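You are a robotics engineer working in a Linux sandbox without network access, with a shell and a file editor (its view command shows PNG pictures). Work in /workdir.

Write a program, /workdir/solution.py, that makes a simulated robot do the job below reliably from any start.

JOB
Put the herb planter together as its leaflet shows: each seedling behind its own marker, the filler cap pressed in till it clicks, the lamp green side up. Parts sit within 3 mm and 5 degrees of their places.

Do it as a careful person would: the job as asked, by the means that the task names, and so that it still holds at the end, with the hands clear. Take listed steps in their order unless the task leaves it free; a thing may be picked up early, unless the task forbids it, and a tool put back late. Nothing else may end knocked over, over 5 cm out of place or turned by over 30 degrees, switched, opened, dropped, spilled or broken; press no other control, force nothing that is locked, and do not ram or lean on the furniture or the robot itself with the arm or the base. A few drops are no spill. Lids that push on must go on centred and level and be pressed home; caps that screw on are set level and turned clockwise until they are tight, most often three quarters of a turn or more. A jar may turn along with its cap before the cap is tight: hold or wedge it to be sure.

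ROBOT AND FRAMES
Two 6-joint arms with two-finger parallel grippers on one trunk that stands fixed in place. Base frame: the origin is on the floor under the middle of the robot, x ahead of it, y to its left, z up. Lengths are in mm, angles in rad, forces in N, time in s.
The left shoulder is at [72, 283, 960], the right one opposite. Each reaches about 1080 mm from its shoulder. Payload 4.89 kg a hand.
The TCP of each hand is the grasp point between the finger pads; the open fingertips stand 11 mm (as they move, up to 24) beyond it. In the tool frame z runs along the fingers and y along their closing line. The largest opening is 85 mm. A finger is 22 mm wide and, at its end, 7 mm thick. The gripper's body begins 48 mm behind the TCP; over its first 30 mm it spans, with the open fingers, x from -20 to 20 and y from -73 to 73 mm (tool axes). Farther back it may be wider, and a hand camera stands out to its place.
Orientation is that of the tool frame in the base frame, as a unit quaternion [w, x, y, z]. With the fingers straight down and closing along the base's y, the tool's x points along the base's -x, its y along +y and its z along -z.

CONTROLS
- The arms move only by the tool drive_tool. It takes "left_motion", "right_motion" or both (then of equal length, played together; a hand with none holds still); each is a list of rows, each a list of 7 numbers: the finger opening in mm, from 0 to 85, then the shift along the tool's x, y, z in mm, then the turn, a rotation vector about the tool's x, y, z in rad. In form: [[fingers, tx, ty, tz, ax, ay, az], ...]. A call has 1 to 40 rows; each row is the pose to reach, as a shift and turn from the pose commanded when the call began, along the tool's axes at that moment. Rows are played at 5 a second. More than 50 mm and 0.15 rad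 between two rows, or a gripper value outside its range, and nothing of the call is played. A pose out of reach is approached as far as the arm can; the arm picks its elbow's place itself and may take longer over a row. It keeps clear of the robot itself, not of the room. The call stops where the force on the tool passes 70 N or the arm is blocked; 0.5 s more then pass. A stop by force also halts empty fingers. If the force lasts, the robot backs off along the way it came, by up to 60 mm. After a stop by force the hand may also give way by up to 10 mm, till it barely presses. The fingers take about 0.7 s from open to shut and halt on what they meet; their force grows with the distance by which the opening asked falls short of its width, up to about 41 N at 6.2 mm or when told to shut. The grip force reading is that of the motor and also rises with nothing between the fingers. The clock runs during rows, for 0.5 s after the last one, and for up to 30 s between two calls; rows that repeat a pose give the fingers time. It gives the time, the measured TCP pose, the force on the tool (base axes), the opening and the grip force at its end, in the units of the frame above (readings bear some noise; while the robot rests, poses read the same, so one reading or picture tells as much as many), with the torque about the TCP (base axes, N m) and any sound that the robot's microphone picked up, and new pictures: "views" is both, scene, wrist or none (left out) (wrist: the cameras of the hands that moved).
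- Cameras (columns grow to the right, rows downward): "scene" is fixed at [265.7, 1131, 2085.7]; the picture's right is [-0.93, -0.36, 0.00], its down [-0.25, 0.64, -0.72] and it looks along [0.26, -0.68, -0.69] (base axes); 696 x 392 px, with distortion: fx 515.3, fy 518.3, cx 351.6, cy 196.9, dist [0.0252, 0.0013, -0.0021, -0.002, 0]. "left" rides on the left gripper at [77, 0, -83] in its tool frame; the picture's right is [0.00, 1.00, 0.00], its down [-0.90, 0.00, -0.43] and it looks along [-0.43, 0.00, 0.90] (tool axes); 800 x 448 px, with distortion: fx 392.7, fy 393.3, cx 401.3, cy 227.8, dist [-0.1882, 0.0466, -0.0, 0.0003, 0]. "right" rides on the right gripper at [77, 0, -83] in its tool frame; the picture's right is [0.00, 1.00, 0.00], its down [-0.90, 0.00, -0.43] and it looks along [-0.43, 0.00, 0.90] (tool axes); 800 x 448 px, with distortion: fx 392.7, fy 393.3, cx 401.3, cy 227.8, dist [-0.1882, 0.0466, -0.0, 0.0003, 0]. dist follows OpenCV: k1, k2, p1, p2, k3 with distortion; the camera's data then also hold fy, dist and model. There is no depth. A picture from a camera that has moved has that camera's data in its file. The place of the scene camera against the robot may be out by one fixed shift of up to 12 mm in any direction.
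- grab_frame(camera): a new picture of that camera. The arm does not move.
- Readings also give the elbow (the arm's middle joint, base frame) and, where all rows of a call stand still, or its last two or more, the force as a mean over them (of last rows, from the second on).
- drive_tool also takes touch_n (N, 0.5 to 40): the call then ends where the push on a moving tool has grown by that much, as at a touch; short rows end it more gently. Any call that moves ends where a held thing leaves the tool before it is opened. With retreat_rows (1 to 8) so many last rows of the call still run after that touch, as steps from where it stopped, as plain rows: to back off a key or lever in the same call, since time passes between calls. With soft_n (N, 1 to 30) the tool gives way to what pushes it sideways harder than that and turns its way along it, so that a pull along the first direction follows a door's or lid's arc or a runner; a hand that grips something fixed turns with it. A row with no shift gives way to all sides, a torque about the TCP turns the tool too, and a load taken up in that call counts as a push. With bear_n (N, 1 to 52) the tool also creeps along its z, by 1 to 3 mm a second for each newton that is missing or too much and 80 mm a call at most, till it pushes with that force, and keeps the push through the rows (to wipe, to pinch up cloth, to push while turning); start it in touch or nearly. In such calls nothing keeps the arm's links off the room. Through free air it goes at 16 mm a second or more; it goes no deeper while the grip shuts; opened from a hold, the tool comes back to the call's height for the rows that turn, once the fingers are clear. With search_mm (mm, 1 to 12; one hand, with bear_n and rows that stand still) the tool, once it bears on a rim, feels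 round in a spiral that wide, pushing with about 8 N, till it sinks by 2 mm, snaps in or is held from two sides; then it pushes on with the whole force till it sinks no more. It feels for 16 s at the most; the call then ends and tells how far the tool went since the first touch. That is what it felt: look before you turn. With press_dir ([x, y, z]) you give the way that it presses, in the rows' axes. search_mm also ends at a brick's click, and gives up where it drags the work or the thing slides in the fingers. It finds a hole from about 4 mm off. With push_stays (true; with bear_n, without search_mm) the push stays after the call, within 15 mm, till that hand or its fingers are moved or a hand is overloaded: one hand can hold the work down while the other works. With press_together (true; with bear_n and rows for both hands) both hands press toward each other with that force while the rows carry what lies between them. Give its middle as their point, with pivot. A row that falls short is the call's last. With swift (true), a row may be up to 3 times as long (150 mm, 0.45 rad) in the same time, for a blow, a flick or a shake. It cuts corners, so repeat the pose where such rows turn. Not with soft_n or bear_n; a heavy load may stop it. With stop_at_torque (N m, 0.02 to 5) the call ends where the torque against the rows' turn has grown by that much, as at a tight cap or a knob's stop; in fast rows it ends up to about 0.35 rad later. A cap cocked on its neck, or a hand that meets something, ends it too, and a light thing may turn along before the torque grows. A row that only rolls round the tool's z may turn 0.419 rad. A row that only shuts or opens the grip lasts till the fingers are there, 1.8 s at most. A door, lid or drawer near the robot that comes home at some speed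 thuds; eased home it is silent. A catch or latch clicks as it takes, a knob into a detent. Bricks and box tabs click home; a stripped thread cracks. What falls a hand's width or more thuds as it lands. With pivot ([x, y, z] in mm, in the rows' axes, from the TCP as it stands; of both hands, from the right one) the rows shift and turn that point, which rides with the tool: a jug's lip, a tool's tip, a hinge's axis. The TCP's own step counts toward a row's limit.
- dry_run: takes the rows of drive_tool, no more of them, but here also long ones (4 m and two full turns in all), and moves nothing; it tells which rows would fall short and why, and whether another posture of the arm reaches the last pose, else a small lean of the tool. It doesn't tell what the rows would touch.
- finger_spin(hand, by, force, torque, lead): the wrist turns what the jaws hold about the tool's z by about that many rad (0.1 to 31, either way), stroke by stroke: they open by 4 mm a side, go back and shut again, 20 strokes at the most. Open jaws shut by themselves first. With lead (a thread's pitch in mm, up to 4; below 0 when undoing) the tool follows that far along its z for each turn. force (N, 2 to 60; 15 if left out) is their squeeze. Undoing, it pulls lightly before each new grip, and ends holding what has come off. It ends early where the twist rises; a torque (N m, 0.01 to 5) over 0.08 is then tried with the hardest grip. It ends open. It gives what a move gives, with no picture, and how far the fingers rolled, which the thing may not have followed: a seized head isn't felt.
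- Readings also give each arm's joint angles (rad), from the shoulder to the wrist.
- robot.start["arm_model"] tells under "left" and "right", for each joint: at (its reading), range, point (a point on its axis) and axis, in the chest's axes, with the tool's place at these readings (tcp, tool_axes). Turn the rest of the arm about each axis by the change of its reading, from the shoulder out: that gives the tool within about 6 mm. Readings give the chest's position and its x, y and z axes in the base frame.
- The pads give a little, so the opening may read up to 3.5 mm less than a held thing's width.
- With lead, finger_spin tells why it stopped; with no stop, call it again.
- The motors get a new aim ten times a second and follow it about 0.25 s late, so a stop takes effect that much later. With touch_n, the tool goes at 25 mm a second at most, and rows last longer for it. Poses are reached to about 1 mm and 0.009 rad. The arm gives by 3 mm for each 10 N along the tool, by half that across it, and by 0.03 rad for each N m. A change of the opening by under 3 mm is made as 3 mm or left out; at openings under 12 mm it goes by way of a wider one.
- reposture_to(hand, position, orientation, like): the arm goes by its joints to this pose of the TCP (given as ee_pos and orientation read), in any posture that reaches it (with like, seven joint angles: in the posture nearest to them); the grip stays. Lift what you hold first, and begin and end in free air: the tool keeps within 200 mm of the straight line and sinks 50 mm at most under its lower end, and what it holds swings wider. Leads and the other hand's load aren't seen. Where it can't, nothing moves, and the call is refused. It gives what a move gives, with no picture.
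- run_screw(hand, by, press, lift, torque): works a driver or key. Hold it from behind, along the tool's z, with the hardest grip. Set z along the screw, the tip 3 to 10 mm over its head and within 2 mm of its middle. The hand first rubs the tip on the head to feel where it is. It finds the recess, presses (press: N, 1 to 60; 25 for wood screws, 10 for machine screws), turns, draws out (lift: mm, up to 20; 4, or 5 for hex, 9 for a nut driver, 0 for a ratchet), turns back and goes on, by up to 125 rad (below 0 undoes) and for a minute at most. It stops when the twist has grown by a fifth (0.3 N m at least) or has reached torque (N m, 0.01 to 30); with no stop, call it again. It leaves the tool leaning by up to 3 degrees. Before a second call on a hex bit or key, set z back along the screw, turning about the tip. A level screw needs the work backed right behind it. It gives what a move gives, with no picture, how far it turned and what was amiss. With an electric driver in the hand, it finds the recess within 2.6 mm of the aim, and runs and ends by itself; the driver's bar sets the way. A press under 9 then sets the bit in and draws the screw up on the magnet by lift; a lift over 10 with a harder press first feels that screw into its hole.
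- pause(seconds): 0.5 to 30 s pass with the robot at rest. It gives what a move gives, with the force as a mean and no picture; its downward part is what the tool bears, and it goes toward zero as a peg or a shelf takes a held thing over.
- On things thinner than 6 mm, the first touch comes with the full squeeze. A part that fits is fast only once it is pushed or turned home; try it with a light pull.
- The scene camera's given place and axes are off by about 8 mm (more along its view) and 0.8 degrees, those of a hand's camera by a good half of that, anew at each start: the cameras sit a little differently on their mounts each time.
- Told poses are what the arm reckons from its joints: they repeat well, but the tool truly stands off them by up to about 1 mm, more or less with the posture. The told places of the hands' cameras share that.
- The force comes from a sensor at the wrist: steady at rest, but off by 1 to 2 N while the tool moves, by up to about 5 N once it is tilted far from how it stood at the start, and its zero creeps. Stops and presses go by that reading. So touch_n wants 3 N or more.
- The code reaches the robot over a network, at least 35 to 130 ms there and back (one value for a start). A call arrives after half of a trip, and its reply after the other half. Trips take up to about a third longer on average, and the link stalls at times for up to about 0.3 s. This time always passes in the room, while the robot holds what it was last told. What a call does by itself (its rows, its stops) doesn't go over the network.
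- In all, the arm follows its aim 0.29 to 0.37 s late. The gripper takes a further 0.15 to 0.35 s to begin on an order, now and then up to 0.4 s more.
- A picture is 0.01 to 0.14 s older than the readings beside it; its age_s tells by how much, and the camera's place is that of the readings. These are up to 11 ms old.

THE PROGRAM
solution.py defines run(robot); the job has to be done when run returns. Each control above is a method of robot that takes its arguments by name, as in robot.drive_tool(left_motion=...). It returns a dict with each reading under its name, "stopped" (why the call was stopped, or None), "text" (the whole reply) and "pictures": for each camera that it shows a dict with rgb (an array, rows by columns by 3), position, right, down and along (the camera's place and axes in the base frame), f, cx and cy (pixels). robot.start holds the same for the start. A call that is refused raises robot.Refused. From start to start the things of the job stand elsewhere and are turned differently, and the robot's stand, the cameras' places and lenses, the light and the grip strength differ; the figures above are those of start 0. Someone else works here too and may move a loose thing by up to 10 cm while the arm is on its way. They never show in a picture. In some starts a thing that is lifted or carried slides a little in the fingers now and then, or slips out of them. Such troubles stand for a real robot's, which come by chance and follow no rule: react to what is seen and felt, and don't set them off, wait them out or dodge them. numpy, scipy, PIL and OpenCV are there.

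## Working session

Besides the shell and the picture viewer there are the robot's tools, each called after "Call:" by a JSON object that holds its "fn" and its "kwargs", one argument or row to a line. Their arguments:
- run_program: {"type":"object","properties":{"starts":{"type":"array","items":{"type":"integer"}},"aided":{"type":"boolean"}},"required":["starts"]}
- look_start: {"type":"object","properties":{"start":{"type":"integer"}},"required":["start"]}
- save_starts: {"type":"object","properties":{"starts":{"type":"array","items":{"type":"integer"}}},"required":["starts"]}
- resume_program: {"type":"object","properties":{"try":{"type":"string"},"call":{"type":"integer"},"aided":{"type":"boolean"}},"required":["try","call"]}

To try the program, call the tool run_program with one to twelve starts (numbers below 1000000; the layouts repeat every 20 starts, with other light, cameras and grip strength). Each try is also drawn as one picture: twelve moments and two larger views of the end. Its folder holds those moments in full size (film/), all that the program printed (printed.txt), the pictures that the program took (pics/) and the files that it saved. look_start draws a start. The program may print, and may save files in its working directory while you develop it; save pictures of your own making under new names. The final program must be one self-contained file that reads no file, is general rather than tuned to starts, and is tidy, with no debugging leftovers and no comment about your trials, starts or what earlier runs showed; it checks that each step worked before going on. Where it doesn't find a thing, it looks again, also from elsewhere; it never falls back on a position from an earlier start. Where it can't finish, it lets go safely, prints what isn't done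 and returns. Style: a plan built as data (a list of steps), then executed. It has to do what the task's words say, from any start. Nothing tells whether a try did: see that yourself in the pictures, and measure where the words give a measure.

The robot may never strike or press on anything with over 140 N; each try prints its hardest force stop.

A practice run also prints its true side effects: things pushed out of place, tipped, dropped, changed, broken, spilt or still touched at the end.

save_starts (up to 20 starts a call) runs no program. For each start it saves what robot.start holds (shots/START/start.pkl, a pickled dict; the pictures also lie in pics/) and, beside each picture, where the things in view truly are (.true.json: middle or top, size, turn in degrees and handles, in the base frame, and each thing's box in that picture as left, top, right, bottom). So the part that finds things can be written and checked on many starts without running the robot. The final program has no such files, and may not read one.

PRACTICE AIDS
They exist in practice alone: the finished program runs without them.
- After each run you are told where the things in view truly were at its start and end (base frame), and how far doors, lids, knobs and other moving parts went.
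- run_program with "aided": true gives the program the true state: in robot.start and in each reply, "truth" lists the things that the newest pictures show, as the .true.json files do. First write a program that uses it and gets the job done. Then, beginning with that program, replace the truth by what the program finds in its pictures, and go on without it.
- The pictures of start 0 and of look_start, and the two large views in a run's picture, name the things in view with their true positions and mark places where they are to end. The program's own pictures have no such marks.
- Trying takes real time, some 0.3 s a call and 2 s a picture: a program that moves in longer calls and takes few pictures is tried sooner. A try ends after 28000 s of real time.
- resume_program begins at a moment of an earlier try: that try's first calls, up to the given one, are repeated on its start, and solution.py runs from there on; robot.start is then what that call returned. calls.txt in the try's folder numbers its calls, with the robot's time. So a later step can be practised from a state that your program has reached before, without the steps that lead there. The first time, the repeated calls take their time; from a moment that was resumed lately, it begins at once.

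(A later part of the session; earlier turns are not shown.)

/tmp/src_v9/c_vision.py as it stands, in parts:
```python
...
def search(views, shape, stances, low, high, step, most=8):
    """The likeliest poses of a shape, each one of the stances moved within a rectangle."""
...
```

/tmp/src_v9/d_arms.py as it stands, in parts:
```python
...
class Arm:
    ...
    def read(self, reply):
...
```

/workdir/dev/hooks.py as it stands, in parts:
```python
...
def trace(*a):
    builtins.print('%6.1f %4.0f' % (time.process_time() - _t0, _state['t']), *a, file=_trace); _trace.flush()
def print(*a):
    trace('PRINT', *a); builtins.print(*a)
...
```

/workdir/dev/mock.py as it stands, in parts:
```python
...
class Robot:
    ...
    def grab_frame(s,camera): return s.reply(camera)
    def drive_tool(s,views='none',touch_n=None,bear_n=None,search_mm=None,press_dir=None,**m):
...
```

View /workdir/v/crop.png

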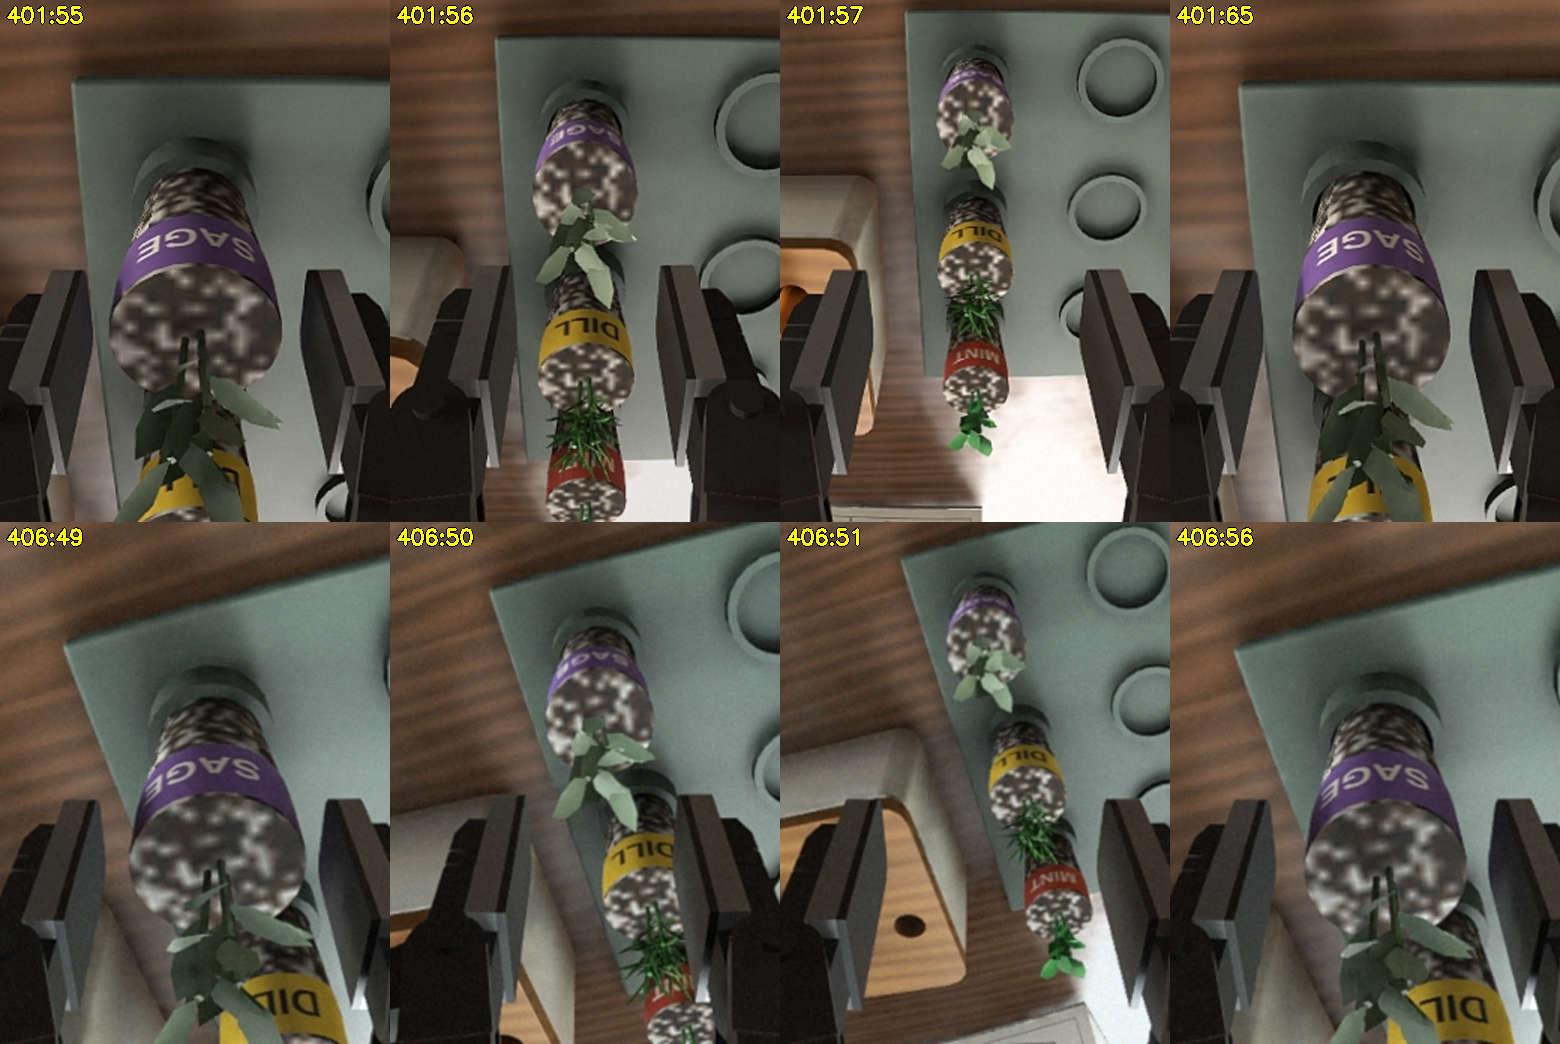

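```bash
cd /workdir; cat dev/pinch.py; for e in dev/e[5-9].py dev/e10.py; do echo "== $e"; head -c 1500 $e; echo; done | head -150
```

```text
import numpy as np
from scipy.spatial.transform import Rotation
def run(robot):
    f = open('trace.txt', 'w'); rng = np.random.default_rng(SEED)
    w, x, y, z = robot.start['left_orientation']; R = Rotation.from_quat([x, y, z, w]).as_matrix()
    st = dict(aim=np.array(robot.start['left_ee_pos']), t=0)
    def go(rows):
        o = robot.drive_tool(left_motion=[[float(w), *map(float, R.T @ (p - st['aim'])), 0, 0, 0] for w, p in rows], views='none')
        st['aim'] = np.array(o['left_ee_pos']) if o['stopped'] else rows[-1][1]
        st['dt'], st['t'] = o['time_s'] - st['t'], o['time_s']
        return o
    def rd(o): return '%.1f/%.1f%s' % (o['left_grip_width'], o['left_finger_force'], '!(%.1f)' % st['dt'] if o.get('stopped') else '')
    Z = np.array([0, 0, 1.0]); home = st['aim'].copy() + globals().get('OFF', 0)
    for n, (name, count, dz, closing) in enumerate(TESTS):
        spot = home + [75.0 * n, 0.0, dz]
        if n:
            a, b = st['aim'], spot
            go([(47, a + h * Z) for h in (25, 50, 70, 70)] + [(47, a + (b - a) * s + 70 * Z) for s in (0.33, 0.66, 1, 1, 1)] + [(47, b + h * Z) for h in (55, 40, 25, 15, 8, 3, 0, 0)])
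        out = []; events = 0
        for k in range(count):
            p = spot + rng.uniform(-1, 1, 3) * [1, 0.8, 0.5]
            go([(47, st['aim'])] * 2 + [(47, p)] * 2); out.append('|')
            for stage in closing:
                stage = [(w or o['left_grip_width'], h) for w, h in stage]; o = go([(w, p + h * Z) for w, h in stage])
                if stage[0][0] < 37: out.append(rd(o))
                if o['stopped']: events += 1; out.append(rd(robot.pause(seconds=0.5)))
            if LIFT and k % LIFT == 0 and not o['stopped']:
                w = stage[-1][0]
                o = go([(w, p + h * Z) for h in (4, 15, 33, 51, 62, 66, 66)])
                if not o['stopped']: o = go([(w, p + 66 * Z + [0, y, 0]) for y in (4, 16, 40, 64, 76, 80, 76, 64, 40, 16, 4, 0, 0)])
                out.append('up ' + rd(o))
                if 1:
                    v = robot.grab_frame(camera='left')
                    out.append(str([(t['foot_top_z'][0] - round(p[2] - home[2]) - 824, t['tilt']) for t in v['truth'] if 'seedling' in t['name'] and 'board' not in t['name'] and abs(t['centre'][0] - p[0]) < 30 and t['centre'][1] > 200]))
                events += bool(o['stopped'])
                o = go([(w, p + h * Z) for h in (55, 40, 28, 20, 15, 10, 5, 2, 0.5, 0.5)])
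                if o['stopped']: events += 1; out.append('down ' + rd(o))
            if events > 1: break
        go([(47, st['aim'])] * 3)
        print(name, k + 1, 'events %d' % events, *out, file=f); f.flush()
def still(*asks): return [[(w, 0)] * 4 for w in asks]
def rising(w, rise=0.4): return [[(w, rise * k) for k in range(1, 6)] + [(w, 5 * rise)] * 3]
== dev/e5.py
import sys; sys.path.insert(0,'dev')
from fit0 import *
log=pickle.load(open('runs/005_start3/log.pkl','rb'))
print(log[1][1].keys())
D={n:list(o['pictures'].values())[0]['rgb'][::-1,::-1,::-1] for n,o in log}
rows=[np.hstack([D[n+' '+k][:,150:650] for k in ('grip','other','own')]) for n in ('float','cap','post','lamp')]
cv2.imwrite('v/a.jpg',np.vstack(rows))
rows=[np.hstack([D[n+' '+k][:,150:650] for k in ('grip','other','own')]) for n in ('deck','marker','cup','seedling')]
cv2.imwrite('v/b.jpg',np.vstack(rows))

== dev/e6.py
import sys; sys.path.insert(0,'dev')
from fit0 import *
log=dict(pickle.load(open('runs/005_start3/log.pkl','rb')))
m={'left':np.array([0.00142,-0.00964,-0.0083,0.41,1.07,-3.78]),'right':np.array([0.003,-0.007,-0.003,-1.349,-2.891,-0.089])}
def V(n):
    c,p=list(log[n]['pictures'].items())[0]; return View(p,m[c])
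def tcp(n):
    c,p=list(log[n+' own']['pictures'].items())[0]; v=View(p); return v.p0+np.array([77,0,-83])
def side(n,z0,z1,w=30,res=.125,dy=0):
    v=V(n+' other'); t=tcp(n)+[0,dy,0]; print(n,t,v.p)
    im=v.rect(t,[1,0,0],[0,0,-1],(-w,w),(-z1,-z0),res)[...,::-1].copy()
    im=(255*(im/255.)**.6).astype(np.uint8)
    for z in range(z0,z1+1,5):
        r=int((z1-z)/res); cv2.line(im,(0,r),(14,r),(0,0,255),1); cv2.putText(im,str(z),(16,r+4),0,.4,(0,0,255))
    for s in range(-w+5,w,5):
        c=int((s+w)/res); cv2.line(im,(c,0),(c,8 if s%10 else 16),(0,0,255),1)
    return im
cv2.imwrite('v/a.jpg',np.hstack([side('float',-110,0,20),side('post',-200,-90,15),side('marker',-70,40,20),side('cup',-70,40,35),side('seedling',-80,30,25)]))
v=V('post other')
cv2.imwrite('v/b.jpg',np.vstack([side('deck',-30,10,150,.18,dy=36+50),side('lamp',-30,30,150,.18,dy=8), side('cap',-30,130,150,.18)]))

== dev/e7.py
import sys; sys.path.insert(0,'dev')
from fit0 import *
np.set_printoptions(precision=2,suppress=True,linewidth=160)
def mount(o,c):
    q=o[c+'_orientation']; R=Rot.from_quat([*q[1:],q[0]]).as_matrix(); v=View(o['pictures'][c])
    return np.r_[R.T@(v.p0-o[c+'_ee_pos']), Rot.from_matrix(R.T@v.R0).as_euler('yxz',degrees=True), Rot.from_matrix(R.T@v.R0).as_euler('zyx',degrees=True)]
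log=pickle.load(open('runs/004_start3/log.pkl','rb'))
for c in ('left','right'):
    M=np.array([mount(o,c) for o in log if c in o['pictures']]); print(c,M.mean(0),M.std(0))
    M=np.array([mount(pickle.load(open(f'shots/{s}/start.pkl','rb')),c) for s in range(20)]); print(c,M.mean(0),M.std(0))
mL=np.array([0.00142,-0.00964,-0.0083,0.41,1.07,-3.78]); mR=np.array([0.003,-0.007,-0.003,-1.349,-2.891,-0.089])
V=[View(list(o['pictures'].values())[0],mL if i>8 else mR) for i,o in enumerate(log)]
def grid(im,ra,rb,res,st=10):
    im=(255*(im[...,::-1]/255.)**.7).astype(np.uint8).copy()
    for z in range(rb[0],rb[1]+1,st):
        r=int((z-rb[0])/res); cv2.line(im,(0,r),(14,r),(0,0,255),1); cv2.putText(im,str(z),(16,r+4),0,.4,(0,0,255))
    for s in range(ra[0],ra[1],st):
        c=int((s-ra[0])/res); cv2.line(im,(c,0),(c,8 if s%(5*st) else 16),(0,0,255),1)
    return im
a=grid(V[6].rect([790,-266,786],[1,0,0],[0,-1,0],(-160,160),(-30,80),.2),(-160,160),(-30,80),.2)
b=grid(V[0].rect([790,-266,777],[1,0,0],[0,-1,0],(-160,160),(-30,80),.2),(-160,160),(-30,80),.2)
l5=dict(pickle.load(open('runs/005_start3/lo
== dev/e8.py
import sys; sys.path.insert(0,'dev')
from fit0 import *
np.set_printoptions(precision=2,suppress=True,linewidth=160)
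log=pickle.load(open('runs/004_start3/log.pkl','rb'))
M=Rot.from_euler('zyx',[90,-25.48,0],degrees=True).as_matrix()
for o in log:
    c=list(o['pictures'])[0]; v=View(o['pictures'][c]); R=v.R0@M.T
    print(c,o[c+'_ee_pos'],v.p0-R@[76.8,0,-83]-o[c+'_ee_pos'],Rot.from_matrix(R@DOWN).as_euler('ZYX',degrees=True), o['pictures'][c]['age_s'])

== dev/e9.py
def run(robot):
    np.set_printoptions(precision=2,suppress=True,linewidth=200)
    a=Arm(robot,'right'); b=Arm(robot,'left')
    def ori(p,yaw=0,tilt=0): return shift(*p)@turn(Z,yaw)@turn(Y,-tilt)@DOWN
    b.move(ori([520,480,1100]))
    a.mount=shift(-1.35,-2.89,-0.09)@twist([0.003,-0.007,-0.003])
    D=shift(790,-155,780)
    v=a.move(ori([790,-155,1050]),ori([790,-155,870]),look=True)
    D=fit([v],'deck',D,(1,1,1,5,5,5),reach=5).at
    t0=v.tool; aim0=a.aim; at0=a.at
    def rep(tag):
        v=a.look(); v.tool=t0
        f=fit([v],'deck',D,(.3,.3,.3,30,30,30),reach=4) if abs(a.at[2,3]-870)<2 else fit([v],'deck',shift(*(t0[:3,3]-a.at[:3,3]))@D,(.3,.3,.3,30,30,30),reach=4)
        M=D@inverse(f.at)@t0
        print('%-14s'%tag,'aim',a.aim[:3,3]-aim0[:3,3],'read-aim',a.at[:3,3]-at0[:3,3]-(a.aim[:3,3]-aim0[:3,3]),'seen-aim',M[:3,3]-t0[:3,3]-(a.aim[:3,3]-aim0[:3,3]),np.degrees(rotvec(M@inverse(t0))))
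    rep('start')
    for d in ([0.3,0,0],[0.3,0,0],[0.3,0,0],[0.3,0,0],[-1.2,0,0],[0,0.3,0],[0,0.3,0],[0,-0.6,0],[0,0,20],[0,0,-20],[0,0,20],[0.3,0,-20],[0,0,-20],[0,0,20],[5,0,0],[-5,0,0],[0,5,0],[0,-5,0]):
        a.move(shift(*d)@a.aim); rep(str(d))
    for k in range(3):
        a.feel(np.array([0,0,-10.]),4,1.5); rep('feel')
    a.move(ori([790,-155,1000]),ori([640,-20,1000]),ori([640,-20,800]))
    print(a.drive(a.line(a.aim,shift(0,0,-50)@a.aim,1.5,6),touch_n=4)); print(a.reply['text'][:200],a.reply['right_contact_force'],a.at[:3,3])
    a.move(a.aim);  print(a.reply['ri
== dev/e10.py
def run(robot):
    b=Bench(robot)
    wanted={'leaflet':0,'lamp':1,'post':2,'float':1,'cap':1,'cup':3,**{f'{h} {w}':1 for h in HERBS for w in ('seedling','marker')}}
    b.survey(wanted)
    print('missing',[k for k,n in wanted.items() if len(b.all(k))<n],'table',b.table)
    for t in b.things: trace(t.kind,t.middle,t.at[:3,2])
```

```bash
cd /workdir; cat > dev/pinch2.py <<'E'
import re,glob,sys
for f in sorted(glob.glob('runs/0[234]*/trace.txt')):
    L=open(f).read().splitlines(); run=f.split('/')[1]; full=None; out=[]
    for i,l in enumerate(L):
        m=re.search(r'call (\d+) (\w+) \{\} .* w 0 ([\d.]+) ([\d.]+)',l)
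        if m and float(m[4])>10: full=max(full or 0,float(m[4]))
        if 'FETCH' in l and 'seedling' in l:
            s=[]
            for k in L[i+1:i+40]:
                if 'FETCH' in k or 'STATE' in k: break
                m=re.search(r'^ *[\d.]+ +(\d+) +call (\d+) (\w+) .* w (3[\d.]+) ([\d.]+) ([\d.]+)',k)
                if m and len(s)<3: s.append(f't{m[1]} {m[4]}>{m[5]}/{m[6]}')
                if 'PRINT' in k: s.append('!'+k.split(':')[-1][-24:])
            out.append(l.split()[3]+' '+' '.join(s))
    if out and run>='029':
        print(run,'full',full); [print('    ',o) for o in out]
E
python dev/pinch2.py | head -190
```

```text
029_start202 full None
     sage t355 38.0>38.0/0.1 t357 34.5>34.8/0.4 t359 31.5>32.4/1.5
     dill t418 38.0>38.0/0.1 t420 34.5>34.8/0.0 t422 31.5>34.0/4.8
     mint t468 38.0>38.0/0.0 t469 34.5>34.4/0.7 t472 31.5>32.0/1.3
029_start204 full None
     sage t442 38.0>38.4/0.1 t444 34.5>34.7/0.4 t445 31.5>31.7/2.5
     dill t503 38.0>38.1/0.0 t505 34.5>34.4/1.2 t507 31.5>31.2/2.8
     mint t546 38.0>38.1/0.1 t547 34.5>35.2/0.0 t549 31.5>32.0/1.7
029_start209 full None
     sage t356 38.0>38.2/0.1 t357 34.5>35.3/0.1 t359 31.5>31.7/2.0
     dill t415 38.0>38.5/0.1 t416 34.5>34.6/0.6 t418 31.5>32.0/1.9
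     mint t460 38.0>38.2/0.1 t462 34.5>34.9/0.2 t464 31.5>32.0/2.1
029_start213 full None
     sage t383 38.0>38.0/0.1 t384 34.5>35.2/0.1 t386 31.5>32.0/1.2
     dill t443 38.0>38.4/0.0 t445 34.5>34.4/0.2 t447 31.5>31.6/2.2
     mint t486 38.0>38.0/0.1 t488 34.5>34.4/0.0 t489 31.5>32.0/1.9
030_start201 full None
     sage t392 38.0>38.4/0.0 t394 34.5>34.7/0.6 t396 31.5>31.7/2.5
     dill t455 38.0>38.1/0.0 t456 34.5>34.4/0.5 t458 31.5>31.2/2.5
     mint t496 38.0>38.1/0.0 t498 34.5>35.2/0.5 t500 31.5>31.7/0.1
030_start216 full None
     sage t531 38.0>38.0/0.0 t533 34.5>35.0/0.0 t534 31.5>31.5/1.8
     dill t593 38.0>38.0/0.1 t595 34.5>34.6/1.0 t597 31.5>31.9/1.2
     mint t636 38.0>37.6/0.1 t638 34.5>35.0/0.1 t640 31.5>31.5/1.8 ! is now the measured one
041_start104 full None
     sage t605 31>31.3/2.1 t606 31.3>31.3/2.5 t616 31.3>31.3/2.1
     dill t664 31>31.9/1.5 t665 31.9>31.9/1.4 t670 31.9>44.1/0.1 !hing left the tool (dev) !g has left the left hand
     dill t709 31>31.9/2.1 t710 31.9>31.9/1.9 t721 31.9>31.9/1.9
     mint t781 31>31.5/1.3 t782 31.5>31.5/1.4 t798 31.5>31.5/1.8
041_start119 full None
     sage t405 31>32.0/1.2 t406 32.0>32.0/1.6 t419 32.0>32.0/1.2
     dill t466 31>32.0/1.4 t468 32.0>32.0/1.4 t472 32.0>43.7/0.1 !hing left the tool (dev) !g has left the left hand
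     dill t514 31>32.0/1.4 t516 32.0>32.0/1.6 t528 32.0>32.0/1.3
     mint t575 31>32.0/1.6 t576 32.0>32.0/1.8 t592 32.0>32.0/1.3
     mint t647 31>32.0/1.9 t649 32.0>32.0/1.3 t659 32.0>32.0/1.0
041_start216 full None
     sage t612 31>31.5/1.6 t614 31.5>31.5/2.4 t624 31.5>31.5/1.2
     dill t669 31>31.9/1.3 t671 31.9>31.9/1.5 t677 31.9>43.7/0.1 !hing left the tool (dev) !g has left the left hand
043_start300 full None
     sage t610 31>32.4/1.9 t612 32.4>32.4/1.5 t628 32.4>32.1/1.8
     dill t680 31>32.1/1.7 t682 32.1>32.1/1.9 t696 32.1>32.1/1.5
     mint t761 31>31.5/2.1 t763 31.5>31.5/2.2 t779 31.5>31.5/1.7
043_start305 full None
     sage t355 31>30.7/2.6 t357 30.7>30.7/2.8 t368 30.7>30.7/2.7
     dill t416 31>31.1/2.8 t417 31.1>31.1/1.8 t430 31.1>31.1/2.3
     mint t477 31>31.4/1.6 t479 31.4>31.4/1.5 t494 31.4>31.4/1.7
043_start307 full None
     sage t345 31>32.0/1.9 t347 32.0>32.0/1.6 t358 32.0>32.0/1.8
     dill t408 31>32.4/1.8 t410 32.4>32.4/1.8 t424 32.4>32.4/1.2
     mint t474 31>32.0/2.2 t475 32.0>32.0/2.2 t491 32.0>32.0/1.8
043_start308 full None
     sage t426 31>32.5/1.3 t427 32.5>32.5/2.3 t438 32.5>32.5/2.0
     dill t487 31>32.0/1.9 t489 32.0>32.0/2.5 t504 32.0>32.0/2.3
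     mint t552 31>32.0/1.7 t554 32.0>32.5/2.2 t567 32.0>32.0/1.7
043_start312 full None
     sage t340 31>31.6/1.8 t342 31.6>31.6/2.7 t354 31.6>31.6/1.8
     dill t407 31>31.9/1.9 t409 31.9>31.9/1.7 t423 31.9>31.9/2.0
     mint t489 31>31.6/2.0 t491 31.6>31.6/2.6 t506 31.6>31.6/2.3
043_start314 full None
     sage t503 31>32.6/1.5 t505 32.6>32.6/1.3 t518 32.6>32.6/1.5
     dill t568 31>31.4/2.2 t570 31.4>31.4/1.6 t583 31.4>31.4/1.1
     mint t633 31>31.8/1.3 t634 31.8>31.8/1.0 t648 31.8>31.8/1.0
043_start318 full None
     sage t373 31>31.7/1.6 t375 31.7>31.7/1.6 t386 31.7>31.7/0.7
     dill t437 31>31.7/1.0 t439 31.7>31.7/1.7 t453 31.7>31.7/1.2
     mint t519 31>32.0/1.2 t520 32.0>32.0/1.1 t533 32.0>32.0/1.0
046_start401 full None
     sage t434 31>32.0/0.1 t436 32.0>32.0/0.1 !g has left the left hand
     sage t499 31>31.3/0.3 t501 31.3>31.3/0.4 t507 31.3>43.2/0.0 !hing left the tool (dev) !g has left the left hand
046_start402 full None
     sage t433 31>32.3/1.7 t435 32.3>32.3/1.6 t445 32.3>32.3/2.0
     dill t492 31>32.0/1.5 t494 32.0>32.3/1.3 t508 32.0>32.0/2.0
     mint t554 31>32.0/2.3 t555 32.0>32.0/2.2 t567 32.0>32.0/2.2
046_start403 full None
     sage t452 31>31.9/1.8 t454 31.9>31.9/1.2 t465 31.9>31.9/2.7
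     dill t515 31>31.9/1.9 t517 31.9>31.9/1.7 t530 31.9>31.7/2.2
     mint t580 31>31.9/2.5 t582 31.9>31.9/1.8 t597 31.9>31.9/2.0
046_start406 full None
     sage t354 31>31.6/0.1 t355 31.6>32.0/0.0 !g has left the left hand
     sage t396 31>31.6/0.7 t397 31.6>31.6/0.6 t403 31.6>43.5/0.0 !hing left the tool (dev) !g has left the left hand
     sage t541 31>31.6/0.1 t542 31.6>31.6/0.5 !g has left the left hand
     sage t595 31>31.3/0.5 t596 31.3>31.3/1.0 ! has left the right hand
     sage t667 31>31.3/2.2 t668 31.3>31.3/2.0 t691 31.3>31.3/1.2
     dill t747 31>30.9/2.6 t748 30.9>30.9/2.3 t762 30.9>30.9/2.0
     mint t824 31>32.0/0.5 t825 32.0>32.0/1.4 t841 32.0>32.0/1.3
046_start409 full None
     sage t387 31>32.1/1.5 t389 32.1>32.1/1.6 t400 32.1>32.1/1.2
     dill t454 31>32.1/1.5 t456 32.1>32.1/1.3 t469 32.1>32.1/1.3
     mint t518 31>31.6/1.7 t520 31.6>31.6/1.8 t534 31.6>31.6/1.6
046_start410 full None
     sage t347 31>32.5/1.1 t349 32.5>32.5/1.1 t360 32.5>31.8/1.4
     dill t413 31>31.5/1.4 t415 31.5>31.5/1.9 t421 31.5>43.8/0.1 !hing left the tool (dev) !g has left the left hand
     dill t508 31>31.8/1.2 t510 31.8>31.8/1.4 ! has slid in the fingers
     mint t597 31>31.5/1.4 t599 31.5>31.5/1.7 t614 31.5>31.5/2.0
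046_start411 full None
     sage t397 31>31.7/2.1 t399 31.7>31.7/1.8 t411 31.7>31.7/0.9
     dill t462 31>31.9/1.4 t464 31.9>31.9/1.7 t480 31.9>31.9/1.0
     mint t545 31>31.2/2.0 t547 31.2>31.2/2.7 t561 31.2>31.2/1.9
046_start413 full None
     sage t366 31>32.3/1.4 t368 32.3>32.3/1.2 t382 32.3>31.9/1.2
     dill t432 31>31.5/2.2 t434 31.5>31.5/1.8 t439 31.5>43.7/0.1 !hing left the tool (dev) !g has left the left hand
     dill t489 31>31.9/1.7 t491 31.9>31.9/1.5 t505 31.9>31.9/1.9
     mint t557 31>31.9/1.7 t559 31.9>31.9/2.0 t574 31.9>31.9/1.1
046_start416 full None
     sage t351 31>31.6/1.8 t352 31.6>31.6/1.7 t364 31.6>31.6/1.7
     dill t418 31>32.0/1.0 t419 32.0>32.0/1.6 t427 32.0>43.6/0.1 !hing left the tool (dev) !g has left the left hand
     dill t476 31>32.0/1.2 t478 32.0>32.0/1.4 t486 32.0>32.0/1.5
     mint t536 31>32.0/1.8 t538 32.0>32.0/1.3 t556 32.0>32.0/1.3
046_start417 full None
     sage t372 31>32.3/1.0 t373 32.3>32.3/1.2 t387 32.3>32.3/1.1
     dill t442 31>32.0/1.3 t444 32.0>32.0/1.8 t458 32.0>32.0/1.5
     mint t508 31>32.0/2.0 t510 32.0>32.0/1.1 t514 32.0>44.2/0.1 !hing left the tool (dev) !g has left the left hand
     mint t562 31>32.0/1.6 t563 32.0>32.0/2.5 t577 32.0>32.0/2.1
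```

```bash
cd /workdir; ls runs | awk -F_ '$1>="022" && $1<="040"' | xargs; for r in $(ls runs | awk -F_ '$1>="023" && $1<="040"'); do if grep -q "^TESTS\|TESTS *=" runs/$r/solution.py 2>/dev/null; then echo "=== $r"; sed -n '/^def rising/,$p' runs/$r/solution.py | tail -n +2 | cut -c1-420; cut -c1-900 runs/$r/trace.txt; grep -i -h "side eff\|broken" runs/$r/*.txt | head -2; fi; done
```

```text
022_start100 022_start101 022_start102 022_start119 023_start119 024_start119 025_start119 026_start119 027_start119 028_start119 029_start201 029_start202 029_start204 029_start209 029_start213 029_start216 030_start201 030_start216 031_start201 032_start201 033_start201 034_start201 035_start201 036_start201 037_start202 038_start202 039_start202 040_start201
=== 034_start201
light 25 clean | 34.4/0.6 | 34.4/0.7 | 34.7/0.6 | 33.9/0.8 | 33.9/0.4 | 33.9/0.1 | 34.4/0.2 | 34.4/0.1 | 34.7/0.4 | 34.7/0.3 | 33.9/0.5 | 33.9/0.9 | 33.9/0.0 | 34.4/0.6 | 34.4/0.5 | 34.4/0.4 | 34.7/0.4 | 34.7/0.0 | 33.9/0.5 | 33.9/0.8
deep 4 EVENT | 28.8/5.8 | 29.1/5.2 | 29.1/4.8 | 32.3/15.5!(2.2) 28.0/7.3
rising 22 EVENT 31.2/1.8 | 31.7/2.0 | 32.0/2.2 | 32.0/1.8 | 31.2/2.4 | 31.7/1.7 | 32.0/1.3 | 31.2/1.9 | 31.2/2.2 | 31.7/2.7 | 31.7/1.7 | 32.0/1.8 | 31.7/1.9 | 32.0/2.0 | 31.2/2.0 | 31.7/1.9 | 32.0/0.8 | 31.7/1.5 | 31.7/0.9 | 31.7/0.0!(2.1) 31.7/0.8
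=== 035_start201
33.3 22 clean | 32.0/1.5 up 32.0/1.5 [(-1.0, 1)] | 32.0/1.2 up 32.0/1.1 | 33.3/1.1 up 33.3/0.9 | 33.6/1.0 up 33.3/0.2 [] | 33.3/0.0 up 33.3/0.0 | 33.3/0.0 up 33.3/0.1 | 33.3/0.0 up 33.3/0.1 [] | 33.3/0.0 up 33.3/0.0 | 33.3/0.1 up 33.3/0.1 | 33.3/0.1 up 33.3/0.1 [] | 33.3/0.1 up 33.3/0.1 | 32.8/0.1 up 32.8/0.0 | 32.8/0.0 up 32.8/0.0 [] | 32.8/0.0 up 32.8/0.0 | 32.8/0.2 up 32.8/0.0 | 32.8/0.1 up 32.8/0.0 [] | 32.8/0.0 up 32.8/0.1 | 32.8/0.1 up 32.8/0.0 | 33.9/0.1 up 33.9/0.0 [] | 33.9/0.0 up 33.9/0.1 | 33.9/0.2 up 33.9/0.0 | 33.9/0.0 up 33.9/0.1 []
33.7 22 clean | 33.9/0.1 up 33.9/0.4 [(0.0, 1)] | 33.9/0.3 up 33.9/0.4 | 34.4/0.4 up 34.4/0.3 | 34.4/0.5 up 34.4/0.5 [(0.0, 0)] | 33.6/1.2 up 33.6/1.2 | 33.6/0.8 up 33.6/0.3 | 33.9/0.6 up 33.9/0.8 [(-1.0, 1)] | 33.9/1.0 up 33.9/0.6 | 33.9/0.4 up 33.9/0.0 | 34.4/0.5 up 34.4/0.2 [(-1.0, 1)] | 34.4/0.5 up 34.4/0.4 | 33.6/0.5 up 33.6/0.7 | 33.6/0.9 up 33.6/0.2 [(-3.0, 0)] | 33.9/1.3 up 33.9/1.2 | 33.9/0.6 up 33.9/0.8 | 34.4/0.4 up 34.4/0.7 [(0.0, 0)] | 33.6/1.3 up 33.6/0.9 | 33.6/0.7 up 33.6/0.9 | 33.9/0.8 up 33.9/0.8 [(-1.0, 1)] | 33.9/0.7 up 33.9/0.8 | 34.4/1.3 up 34.4/1.1 | 34.4/0.5 up 34.4/0.2 [(-66.0, 0)]
34.3 10 clean | 34.4/0.7 up 34.4/0.4 [(0.0, 1)] | 34.7/0.7 up 34.7/0.8 | 34.7/1.0 up 34.7/0.5 | 34.7/0.3 up 34.7/0.4 [(0.0, 0)] | 34.7/0.8 up 34.7/0.1 | 34.7/0.2 up 34.7/0.1 | 34.4/1.3 up 34.4/0.0 [(-66.0, 0)] | 34.7/0.8 up 34.7/0.7 | 34.7/0.2 up 34.7/1.0 | 34.7/0.2 up 34.7/0.1 [(-66.0, 0)]
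=== 036_start201
SEED=3; LIFT=4; TESTS=[('32.6',30,-2,rising(32.6))]*3
32.6 30 events 1 | 32.8/1.1 up 32.8/1.0 [(1.0, 1)] | 33.3/0.1!(2.0) 33.3/0.2 | 33.3/0.0 | 33.3/0.4 | 33.3/0.0 up 33.3/0.1 [(-64.0, 0)] | 33.3/0.0 | 33.3/0.2 | 33.3/0.0 | 33.3/0.1 up 33.3/0.1 [(-64.0, 0)] | 33.3/0.1 | 33.3/0.1 | 33.3/0.2 | 33.3/0.1 up 33.3/0.0 [(-64.0, 0)] | 32.3/0.4 | 32.8/0.0 | 32.8/0.6 | 32.8/0.1 up 32.8/0.1 [(1.0, 0)] | 33.3/0.7 | 33.3/0.7 | 33.3/0.2 | 33.3/0.5 up 33.3/0.0 [(-64.0, 0)] | 33.3/0.1 | 33.3/0.0 | 33.3/0.1 | 33.3/0.0 up 33.3/0.0 [(-64.0, 0)] | 33.3/0.1 | 33.3/0.1 | 33.3/0.0 | 33.3/0.0 up 33.3/0.0 [(-64.0, 0)] | 33.3/0.0
32.6 27 events 2 | 32.8/1.0 up 32.8/0.8 [(1.0, 1)] | 32.8/0.9 | 33.3/1.1 | 31.7/1.7 | 32.8/1.1 up 32.8/0.8 [(2.0, 0)] | 31.7/1.9 | 32.0/1.7 | 33.3/0.7 | 32.0/1.3 up 32.0/1.8 [(0.0, 0)] | 33.3/0.7 | 31.7/1.7 | 32.8/0.4 | 32.8/1.0 up 32.8/0.0 [(-64.0, 0)] | 33.3/0.7 | 32.8/1.3 | 33.6/1.3 | 33.3/2.6 up 32.8/0.1 [(-64.0, 0)] | 33.3/0.8 | 33.3/1.6 | 32.8/2.5 | 33.6/1.9 up 32.8/0.1 [(-64.0, 0)] | 31.2/1.1 | 31.2/1.4 | 31.2/2.0 | 32.3/1.1!(1.6) 32.8/1.4 | 32.8/1.1 | 33.9/0.0!(1.7) 33.9/0.0
32.6 30 events 1 | 31.7/1.7 up 31.7/2.0 [(2.0, 0)] | 32.8/1.2 | 33.3/1.2 | 32.0/1.7 | 33.3/0.5 up 33.3/0.7 [(2.0, 0)] | 31.7/1.9 | 32.8/1.1 | 33.3/1.2 | 31.7/1.8 up 31.7/1.9 [(2.0, 1)] | 32.8/1.3 | 33.6/0.1!(2.1) 33.6/0.1 | 32.8/0.0 | 33.3/0.6 up 32.8/0.7 [(2.0, 1)] | 33.3/0.1 | 33.3/0.7 | 33.3/0.3 | 33.3/0.0 up 33.3/0.0 [(-64.0, 0)] | 33.3/0.0 | 33.3/0.3 | 33.3/0.2 | 33.3/0.7 up 33.3/0.1 [(-64.0, 0)] | 33.3/0.0 | 33.3/0.0 | 33.3/0.3 | 33.3/0.3 up 33.3/0.1 [(-64.0, 0)] | 33.3/0.0 | 33.3/0.0 | 33.3/0.2 | 33.3/0.2 up 33.3/0.0 [(-64.0, 0)] | 33.3/0.0
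=== 037_start202
SEED=4; LIFT=2; OFF=np.array([-1,0,0]); TESTS=[('33.5',24,-2,still(33.5))]*3
33.5 3 events 2 | 32.0/0.6 up 32.0/1.4 [(2.0, 0)] | 33.6/0.0!(2.1) 34.0/0.4 | 34.0/0.0!(2.0) 34.4/1.0
33.5 8 events 2 | 33.6/1.0 up 33.6/0.8 [(2.0, 0)] | 34.0/0.1 | 34.0/1.0 up 34.0/0.8 | 34.0/0.1!(2.0) 34.4/0.6 | 33.6/0.4 up 33.6/0.2 | 33.6/0.3 | 34.0/0.8 up 34.0/1.4 [(1.0, 0)] | 34.4/1.2!(1.9) 34.0/0.3
33.5 2 events 2 | 34.0/0.1!(2.1) 34.0/0.3 | 34.0/0.1!(2.3) 34.0/0.6
=== 039_start202
SEED=5; LIFT=0; OFF=np.array([-1,0,0]); TESTS=[('%s+%s'%(a,b),22,-2,[[(a,0)]+[(a+b,0)]*7]) for a,b in ((31.5,0.7),(31.5,1.1),(31,0.7))]
31.5+0.7 22 events 0 | 32.4/1.0 | 32.4/0.7 | 32.8/1.2 | 32.4/1.0 | 32.8/0.7 | 32.4/0.9 | 32.0/1.1 | 32.4/1.0 | 32.0/0.9 | 32.8/1.1 | 32.0/1.8 | 32.8/1.1 | 32.4/1.1 | 32.0/1.4 | 32.4/1.2 | 32.0/1.6 | 32.4/1.5 | 32.4/1.8 | 32.8/1.6 | 32.4/1.4 | 32.8/0.8 | 32.4/1.3
31.5+1.1 22 events 0 | 32.8/1.0 | 32.4/1.7 | 32.8/1.0 | 32.4/1.0 | 32.0/1.2 | 32.4/1.0 | 32.0/0.9 | 32.4/0.9 | 32.0/0.8 | 32.4/1.2 | 32.0/1.3 | 32.4/0.7 | 32.0/1.3 | 32.4/1.2 | 32.0/1.2 | 32.4/1.2 | 32.0/1.4 | 32.4/1.2 | 32.0/1.3 | 32.4/0.9 | 32.0/1.0 | 32.4/1.1
31+0.7 22 events 0 | 32.0/1.6 | 32.0/1.2 | 31.6/2.0 | 32.4/1.4 | 32.0/1.3 | 31.6/1.8 | 32.4/1.5 | 32.0/1.8 | 31.6/1.4 | 32.4/1.5 | 32.0/1.2 | 31.6/1.9 | 32.4/1.8 | 32.0/1.4 | 31.6/1.8 | 32.4/1.4 | 32.0/1.6 | 31.6/2.2 | 32.4/1.4 | 32.0/1.3 | 31.6/1.8 | 32.4/1.5
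=== 040_start201
SEED=6; LIFT=6; TESTS=[('%s+%s'%(a,b),18,-1,[[(a,0)]+[(a+b,0)]*1,[(None,0)]*5]) for a,b in ((31,0.7),(30.5,0.7),(30,0.8))]
31+0.7 18 events 0 | 30.7/2.6 30.7/2.1 up 30.7/2.5 [(1.0, 1)] | 31.2/2.2 31.2/2.8 | 31.7/2.6 31.7/2.6 | 32.0/2.1 32.0/1.8 | 31.7/2.0 31.7/2.3 | 32.0/1.9 32.0/2.2 | 31.7/1.6 31.7/2.4 up 31.7/2.3 [(0.0, 1)] | 32.0/1.4 32.0/1.7 | 31.7/1.9 31.7/2.1 | 32.0/2.0 32.0/2.6 | 31.7/2.3 31.7/2.0 | 32.0/1.8 32.0/2.2 | 31.7/2.3 31.7/2.6 up 31.7/1.9 [(1.0, 0)] | 32.0/1.7 32.0/1.8 | 31.2/2.5 31.2/2.6 | 31.7/2.3 31.7/1.7 | 30.7/2.8 30.7/2.8 | 32.0/1.6 32.0/1.6
30.5+0.7 18 events 0 | 31.7/1.7 31.7/2.4 up 31.7/2.1 [(1.0, 0)] | 31.2/1.9 31.2/2.4 | 29.6/3.5 29.6/4.5 | 31.2/2.5 31.2/2.4 | 31.7/2.2 31.7/1.9 | 31.2/2.1 31.2/2.2 | 31.7/1.5 31.7/1.9 up 31.7/1.8 [(1.0, 0)] | 31.7/2.4 31.7/2.5 | 31.2/3.1 31.2/2.5 | 30.4/3.0 30.4/3.3 | 30.7/2.7 30.7/3.3 | 31.2/2.6 31.2/2.4 | 31.7/1.6 31.7/1.7 up 31.7/1.5 [(0.0, 1)] | 31.2/2.9 31.2/3.0 | 31.7/1.8 31.7/2.0 | 31.2/2.4 31.2/2.0 | 30.4/3.9 30.4/3.5 | 31.7/1.8 31.7/1.3
30+0.8 18 events 0 | 29.6/3.9 29.6/3.7 up 29.6/4.0 [(0.0, 0)] | 30.1/3.6 30.1/3.5 | 30.7/2.8 30.7/3.4 | 30.1/3.8 30.1/4.1 | 30.7/2.7 30.7/2.9 | 29.6/4.3 29.6/4.3 | 31.2/2.0 31.2/2.4 up 31.2/2.2 [(1.0, 1)] | 30.7/3.2 30.7/2.5 | 29.6/4.5 29.6/4.0 | 31.2/2.5 31.2/2.9 | 30.7/2.9 30.7/2.6 | 31.2/3.0 31.2/2.1 | 30.7/2.7 30.7/2.8 up 30.7/2.3 [(0.0, 1)] | 30.7/3.2 30.7/3.1 | 30.1/3.5 30.1/3.8 | 30.7/3.0 30.7/3.0 | 30.1/4.5 30.1/3.8 | 30.7/3.2 30.7/2.9
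```

```bash
cd /workdir; sed -n '125,131p' runs/046_start401/calls.txt | cut -c1-250; cat > dev/pinch3.py <<'E'
import re,glob,sys
for f in sorted(glob.glob('runs/04[36]*/trace.txt')):
    run=f.split('/')[1]
    try: C={int(l.split()[0].strip('.:')):l for l in open(f.replace('trace','calls')) if l.split() and l.split()[0].strip('.:').isdigit()}
    except Exception as e: print(run,e); continue
    out=[]
    for l in open(f):
        m=re.search(r'call (\d+) (\w+) \{\} .* w 31 ([\d.]+) ([\d.]+)',l)
        if m:
            n=int(m[1]); T=lambda k: float(re.search(r'([\d.]+) s',C[k])[1])
            out.append(f'{m[3]}/{m[4]} {T(n)-T(n-1):.2f},{T(n+1)-T(n):.2f}')
    print(run,' | '.join(out))
E
python dev/pinch3.py
```

```text
125 429.2 s drive_tool
126 430.5 s drive_tool
127 432.1 s drive_tool
128 434.5 s drive_tool
129 436.4 s drive_tool
130 438.2 s drive_tool
131 440.7 s drive_tool
043_start300 32.4/1.9 1.90,1.70 | 32.1/1.7 1.70,1.70 | 31.5/2.1 1.90,1.70
043_start303 
043_start305 30.7/2.6 2.50,1.60 | 31.1/2.8 2.00,1.60 | 31.4/1.6 1.80,1.60
043_start307 32.0/1.9 2.00,1.90 | 32.4/1.8 1.90,1.60 | 32.0/2.2 2.10,1.70
043_start308 32.5/1.3 1.90,1.60 | 32.0/1.9 1.90,1.70 | 32.0/1.7 1.80,1.70
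043_start312 31.6/1.8 2.10,1.70 | 31.9/1.9 2.00,1.70 | 31.6/2.0 1.60,1.70
043_start314 32.6/1.5 3.10,1.70 | 31.4/2.2 1.90,1.80 | 31.8/1.3 1.90,1.70
043_start318 31.7/1.6 1.90,1.60 | 31.7/1.0 1.90,1.60 | 32.0/1.2 1.70,1.70
046_start401 32.0/0.1 2.40,1.90 | 31.3/0.3 1.90,1.80
046_start402 32.3/1.7 1.70,1.50 | 32.0/1.5 1.70,1.50 | 32.0/2.3 1.80,1.50
046_start403 31.9/1.8 2.10,1.80 | 31.9/1.9 2.00,1.70 | 31.9/2.5 2.10,1.70
046_start406 31.6/0.1 2.40,1.60 | 31.6/0.7 1.60,1.60 | 31.6/0.1 1.80,1.60 | 31.3/0.5 2.00,1.60 | 31.3/2.2 1.80,1.60 | 30.9/2.6 2.00,1.60 | 32.0/0.5 1.80,1.60
046_start409 32.1/1.5 1.90,1.70 | 32.1/1.5 1.90,1.60 | 31.6/1.7 1.90,1.60
046_start410 32.5/1.1 2.20,1.70 | 31.5/1.4 2.20,1.70 | 31.8/1.2 2.10,1.70 | 31.5/1.4 2.00,1.70
046_start411 31.7/2.1 1.90,1.70 | 31.9/1.4 2.20,1.70 | 31.2/2.0 2.30,1.70
046_start413 32.3/1.4 2.00,1.60 | 31.5/2.2 2.10,1.60 | 31.9/1.7 1.70,1.80 | 31.9/1.7 1.80,1.70
046_start415 
046_start416 31.6/1.8 1.90,1.80 | 32.0/1.0 2.40,1.70 | 32.0/1.2 2.00,1.70 | 32.0/1.8 1.90,2.00
046_start417 32.3/1.0 2.10,1.80 | 32.0/1.3 2.10,1.80 | 32.0/2.0 1.70,1.70 | 32.0/1.6 2.30,1.60
```

```bash
cd /workdir; cat > dev/pinch4.py <<'E'
import numpy as np
from scipy.spatial.transform import Rotation
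def run(robot):
    f = open('trace.txt', 'w'); rng = np.random.default_rng(int(robot.start['left_ee_pos'][0] * 10))
    def rot(o):
        w, x, y, z = o['left_orientation']; return Rotation.from_quat([x, y, z, w])
    R0 = rot(robot.start); D = Rotation.from_matrix(np.diag([-1., 1, -1])); R = R0.as_matrix()
    st = dict(aim=np.array(robot.start['left_ee_pos']), t=0)
    Z = np.array([0, 0, 1.0])
    def go(rows, **k):
        o = robot.drive_tool(left_motion=[[float(w), *map(float, R.T @ (p - st['aim'])), 0, 0, 0] for w, p in rows], views='none', **k)
        st['aim'] = np.array(o['left_ee_pos']) if o['stopped'] else rows[-1][1]
        st['t0'], st['t'] = st['t'], o['time_s']
        return o
    def line(w, b, step=30):
        a = st['aim']; n = int(np.linalg.norm(b - a) / step) + 2
        return go([(w, a + (b - a) * s) for s in np.linspace(0, 1, n + 1)[1:]] + [(w, b)])
    v = (R0.inv() * D).as_rotvec(); n = int(np.linalg.norm(v) / 0.1) + 1
    robot.drive_tool(left_motion=[[47, 0, 0, 0, *map(float, v * (k + 1) / n)] for k in range(n)], views='none'); R = D.as_matrix()
    yc = next(t['centre'][1] for t in robot.start['truth'] if 'trough' in t['name'])
    def rd(o): return '%.1f/%.1f%s' % (o['left_grip_width'], o['left_finger_force'], '!' if o.get('stopped') else '')
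    for n in PLUGS:
        spot = np.array([675 + 75. * n, yc + 205, 834.])
        line(47, np.r_[st['aim'][:2], max(st['aim'][2], 930)]); line(47, spot + 96 * Z); line(47, spot, 12)
        if not plug(robot, go, st, spot, rng, rd, f, n): break
    line(47, st['aim'] + 96 * Z)
E
cat dev/pinch4.py > solution.py; cat >> solution.py <<'E'
PLUGS = (0, 1)
def plug(robot, go, st, spot, rng, rd, f, n):
    Z = np.array([0, 0, 1.0])
    print(robot.dry_run(left_motion=[[47, 0, 0, 0, 0, 0, 0]]).keys(), file=f)
    for k in range(3):
        p = spot + rng.uniform(-1, 1, 3) * [1, 0.8, 0.5]
        go([(47, st['aim'])] * 2 + [(47, p)] * 2)
        o = go([((31, 33)[n], p + 0.6 * Z)]); t0 = st['t0']; out = ['%.2f:%s' % (o['time_s'] - t0, rd(o))]
        for j in range(16):
            o = robot.dry_run(left_motion=[[31, 0, 0, 0, 0, 0, 0]])
            if 'left_grip_width' not in o: o = robot.grab_frame(camera='left')
            out.append('%.2f:%s' % (o['time_s'] - t0, rd(o)))
            if o['time_s'] - t0 > 2.3: break
        print(n, *out, file=f); f.flush()
    go([(47, st['aim'])] * 3)
    return True
E
```

```text
(no output)
```

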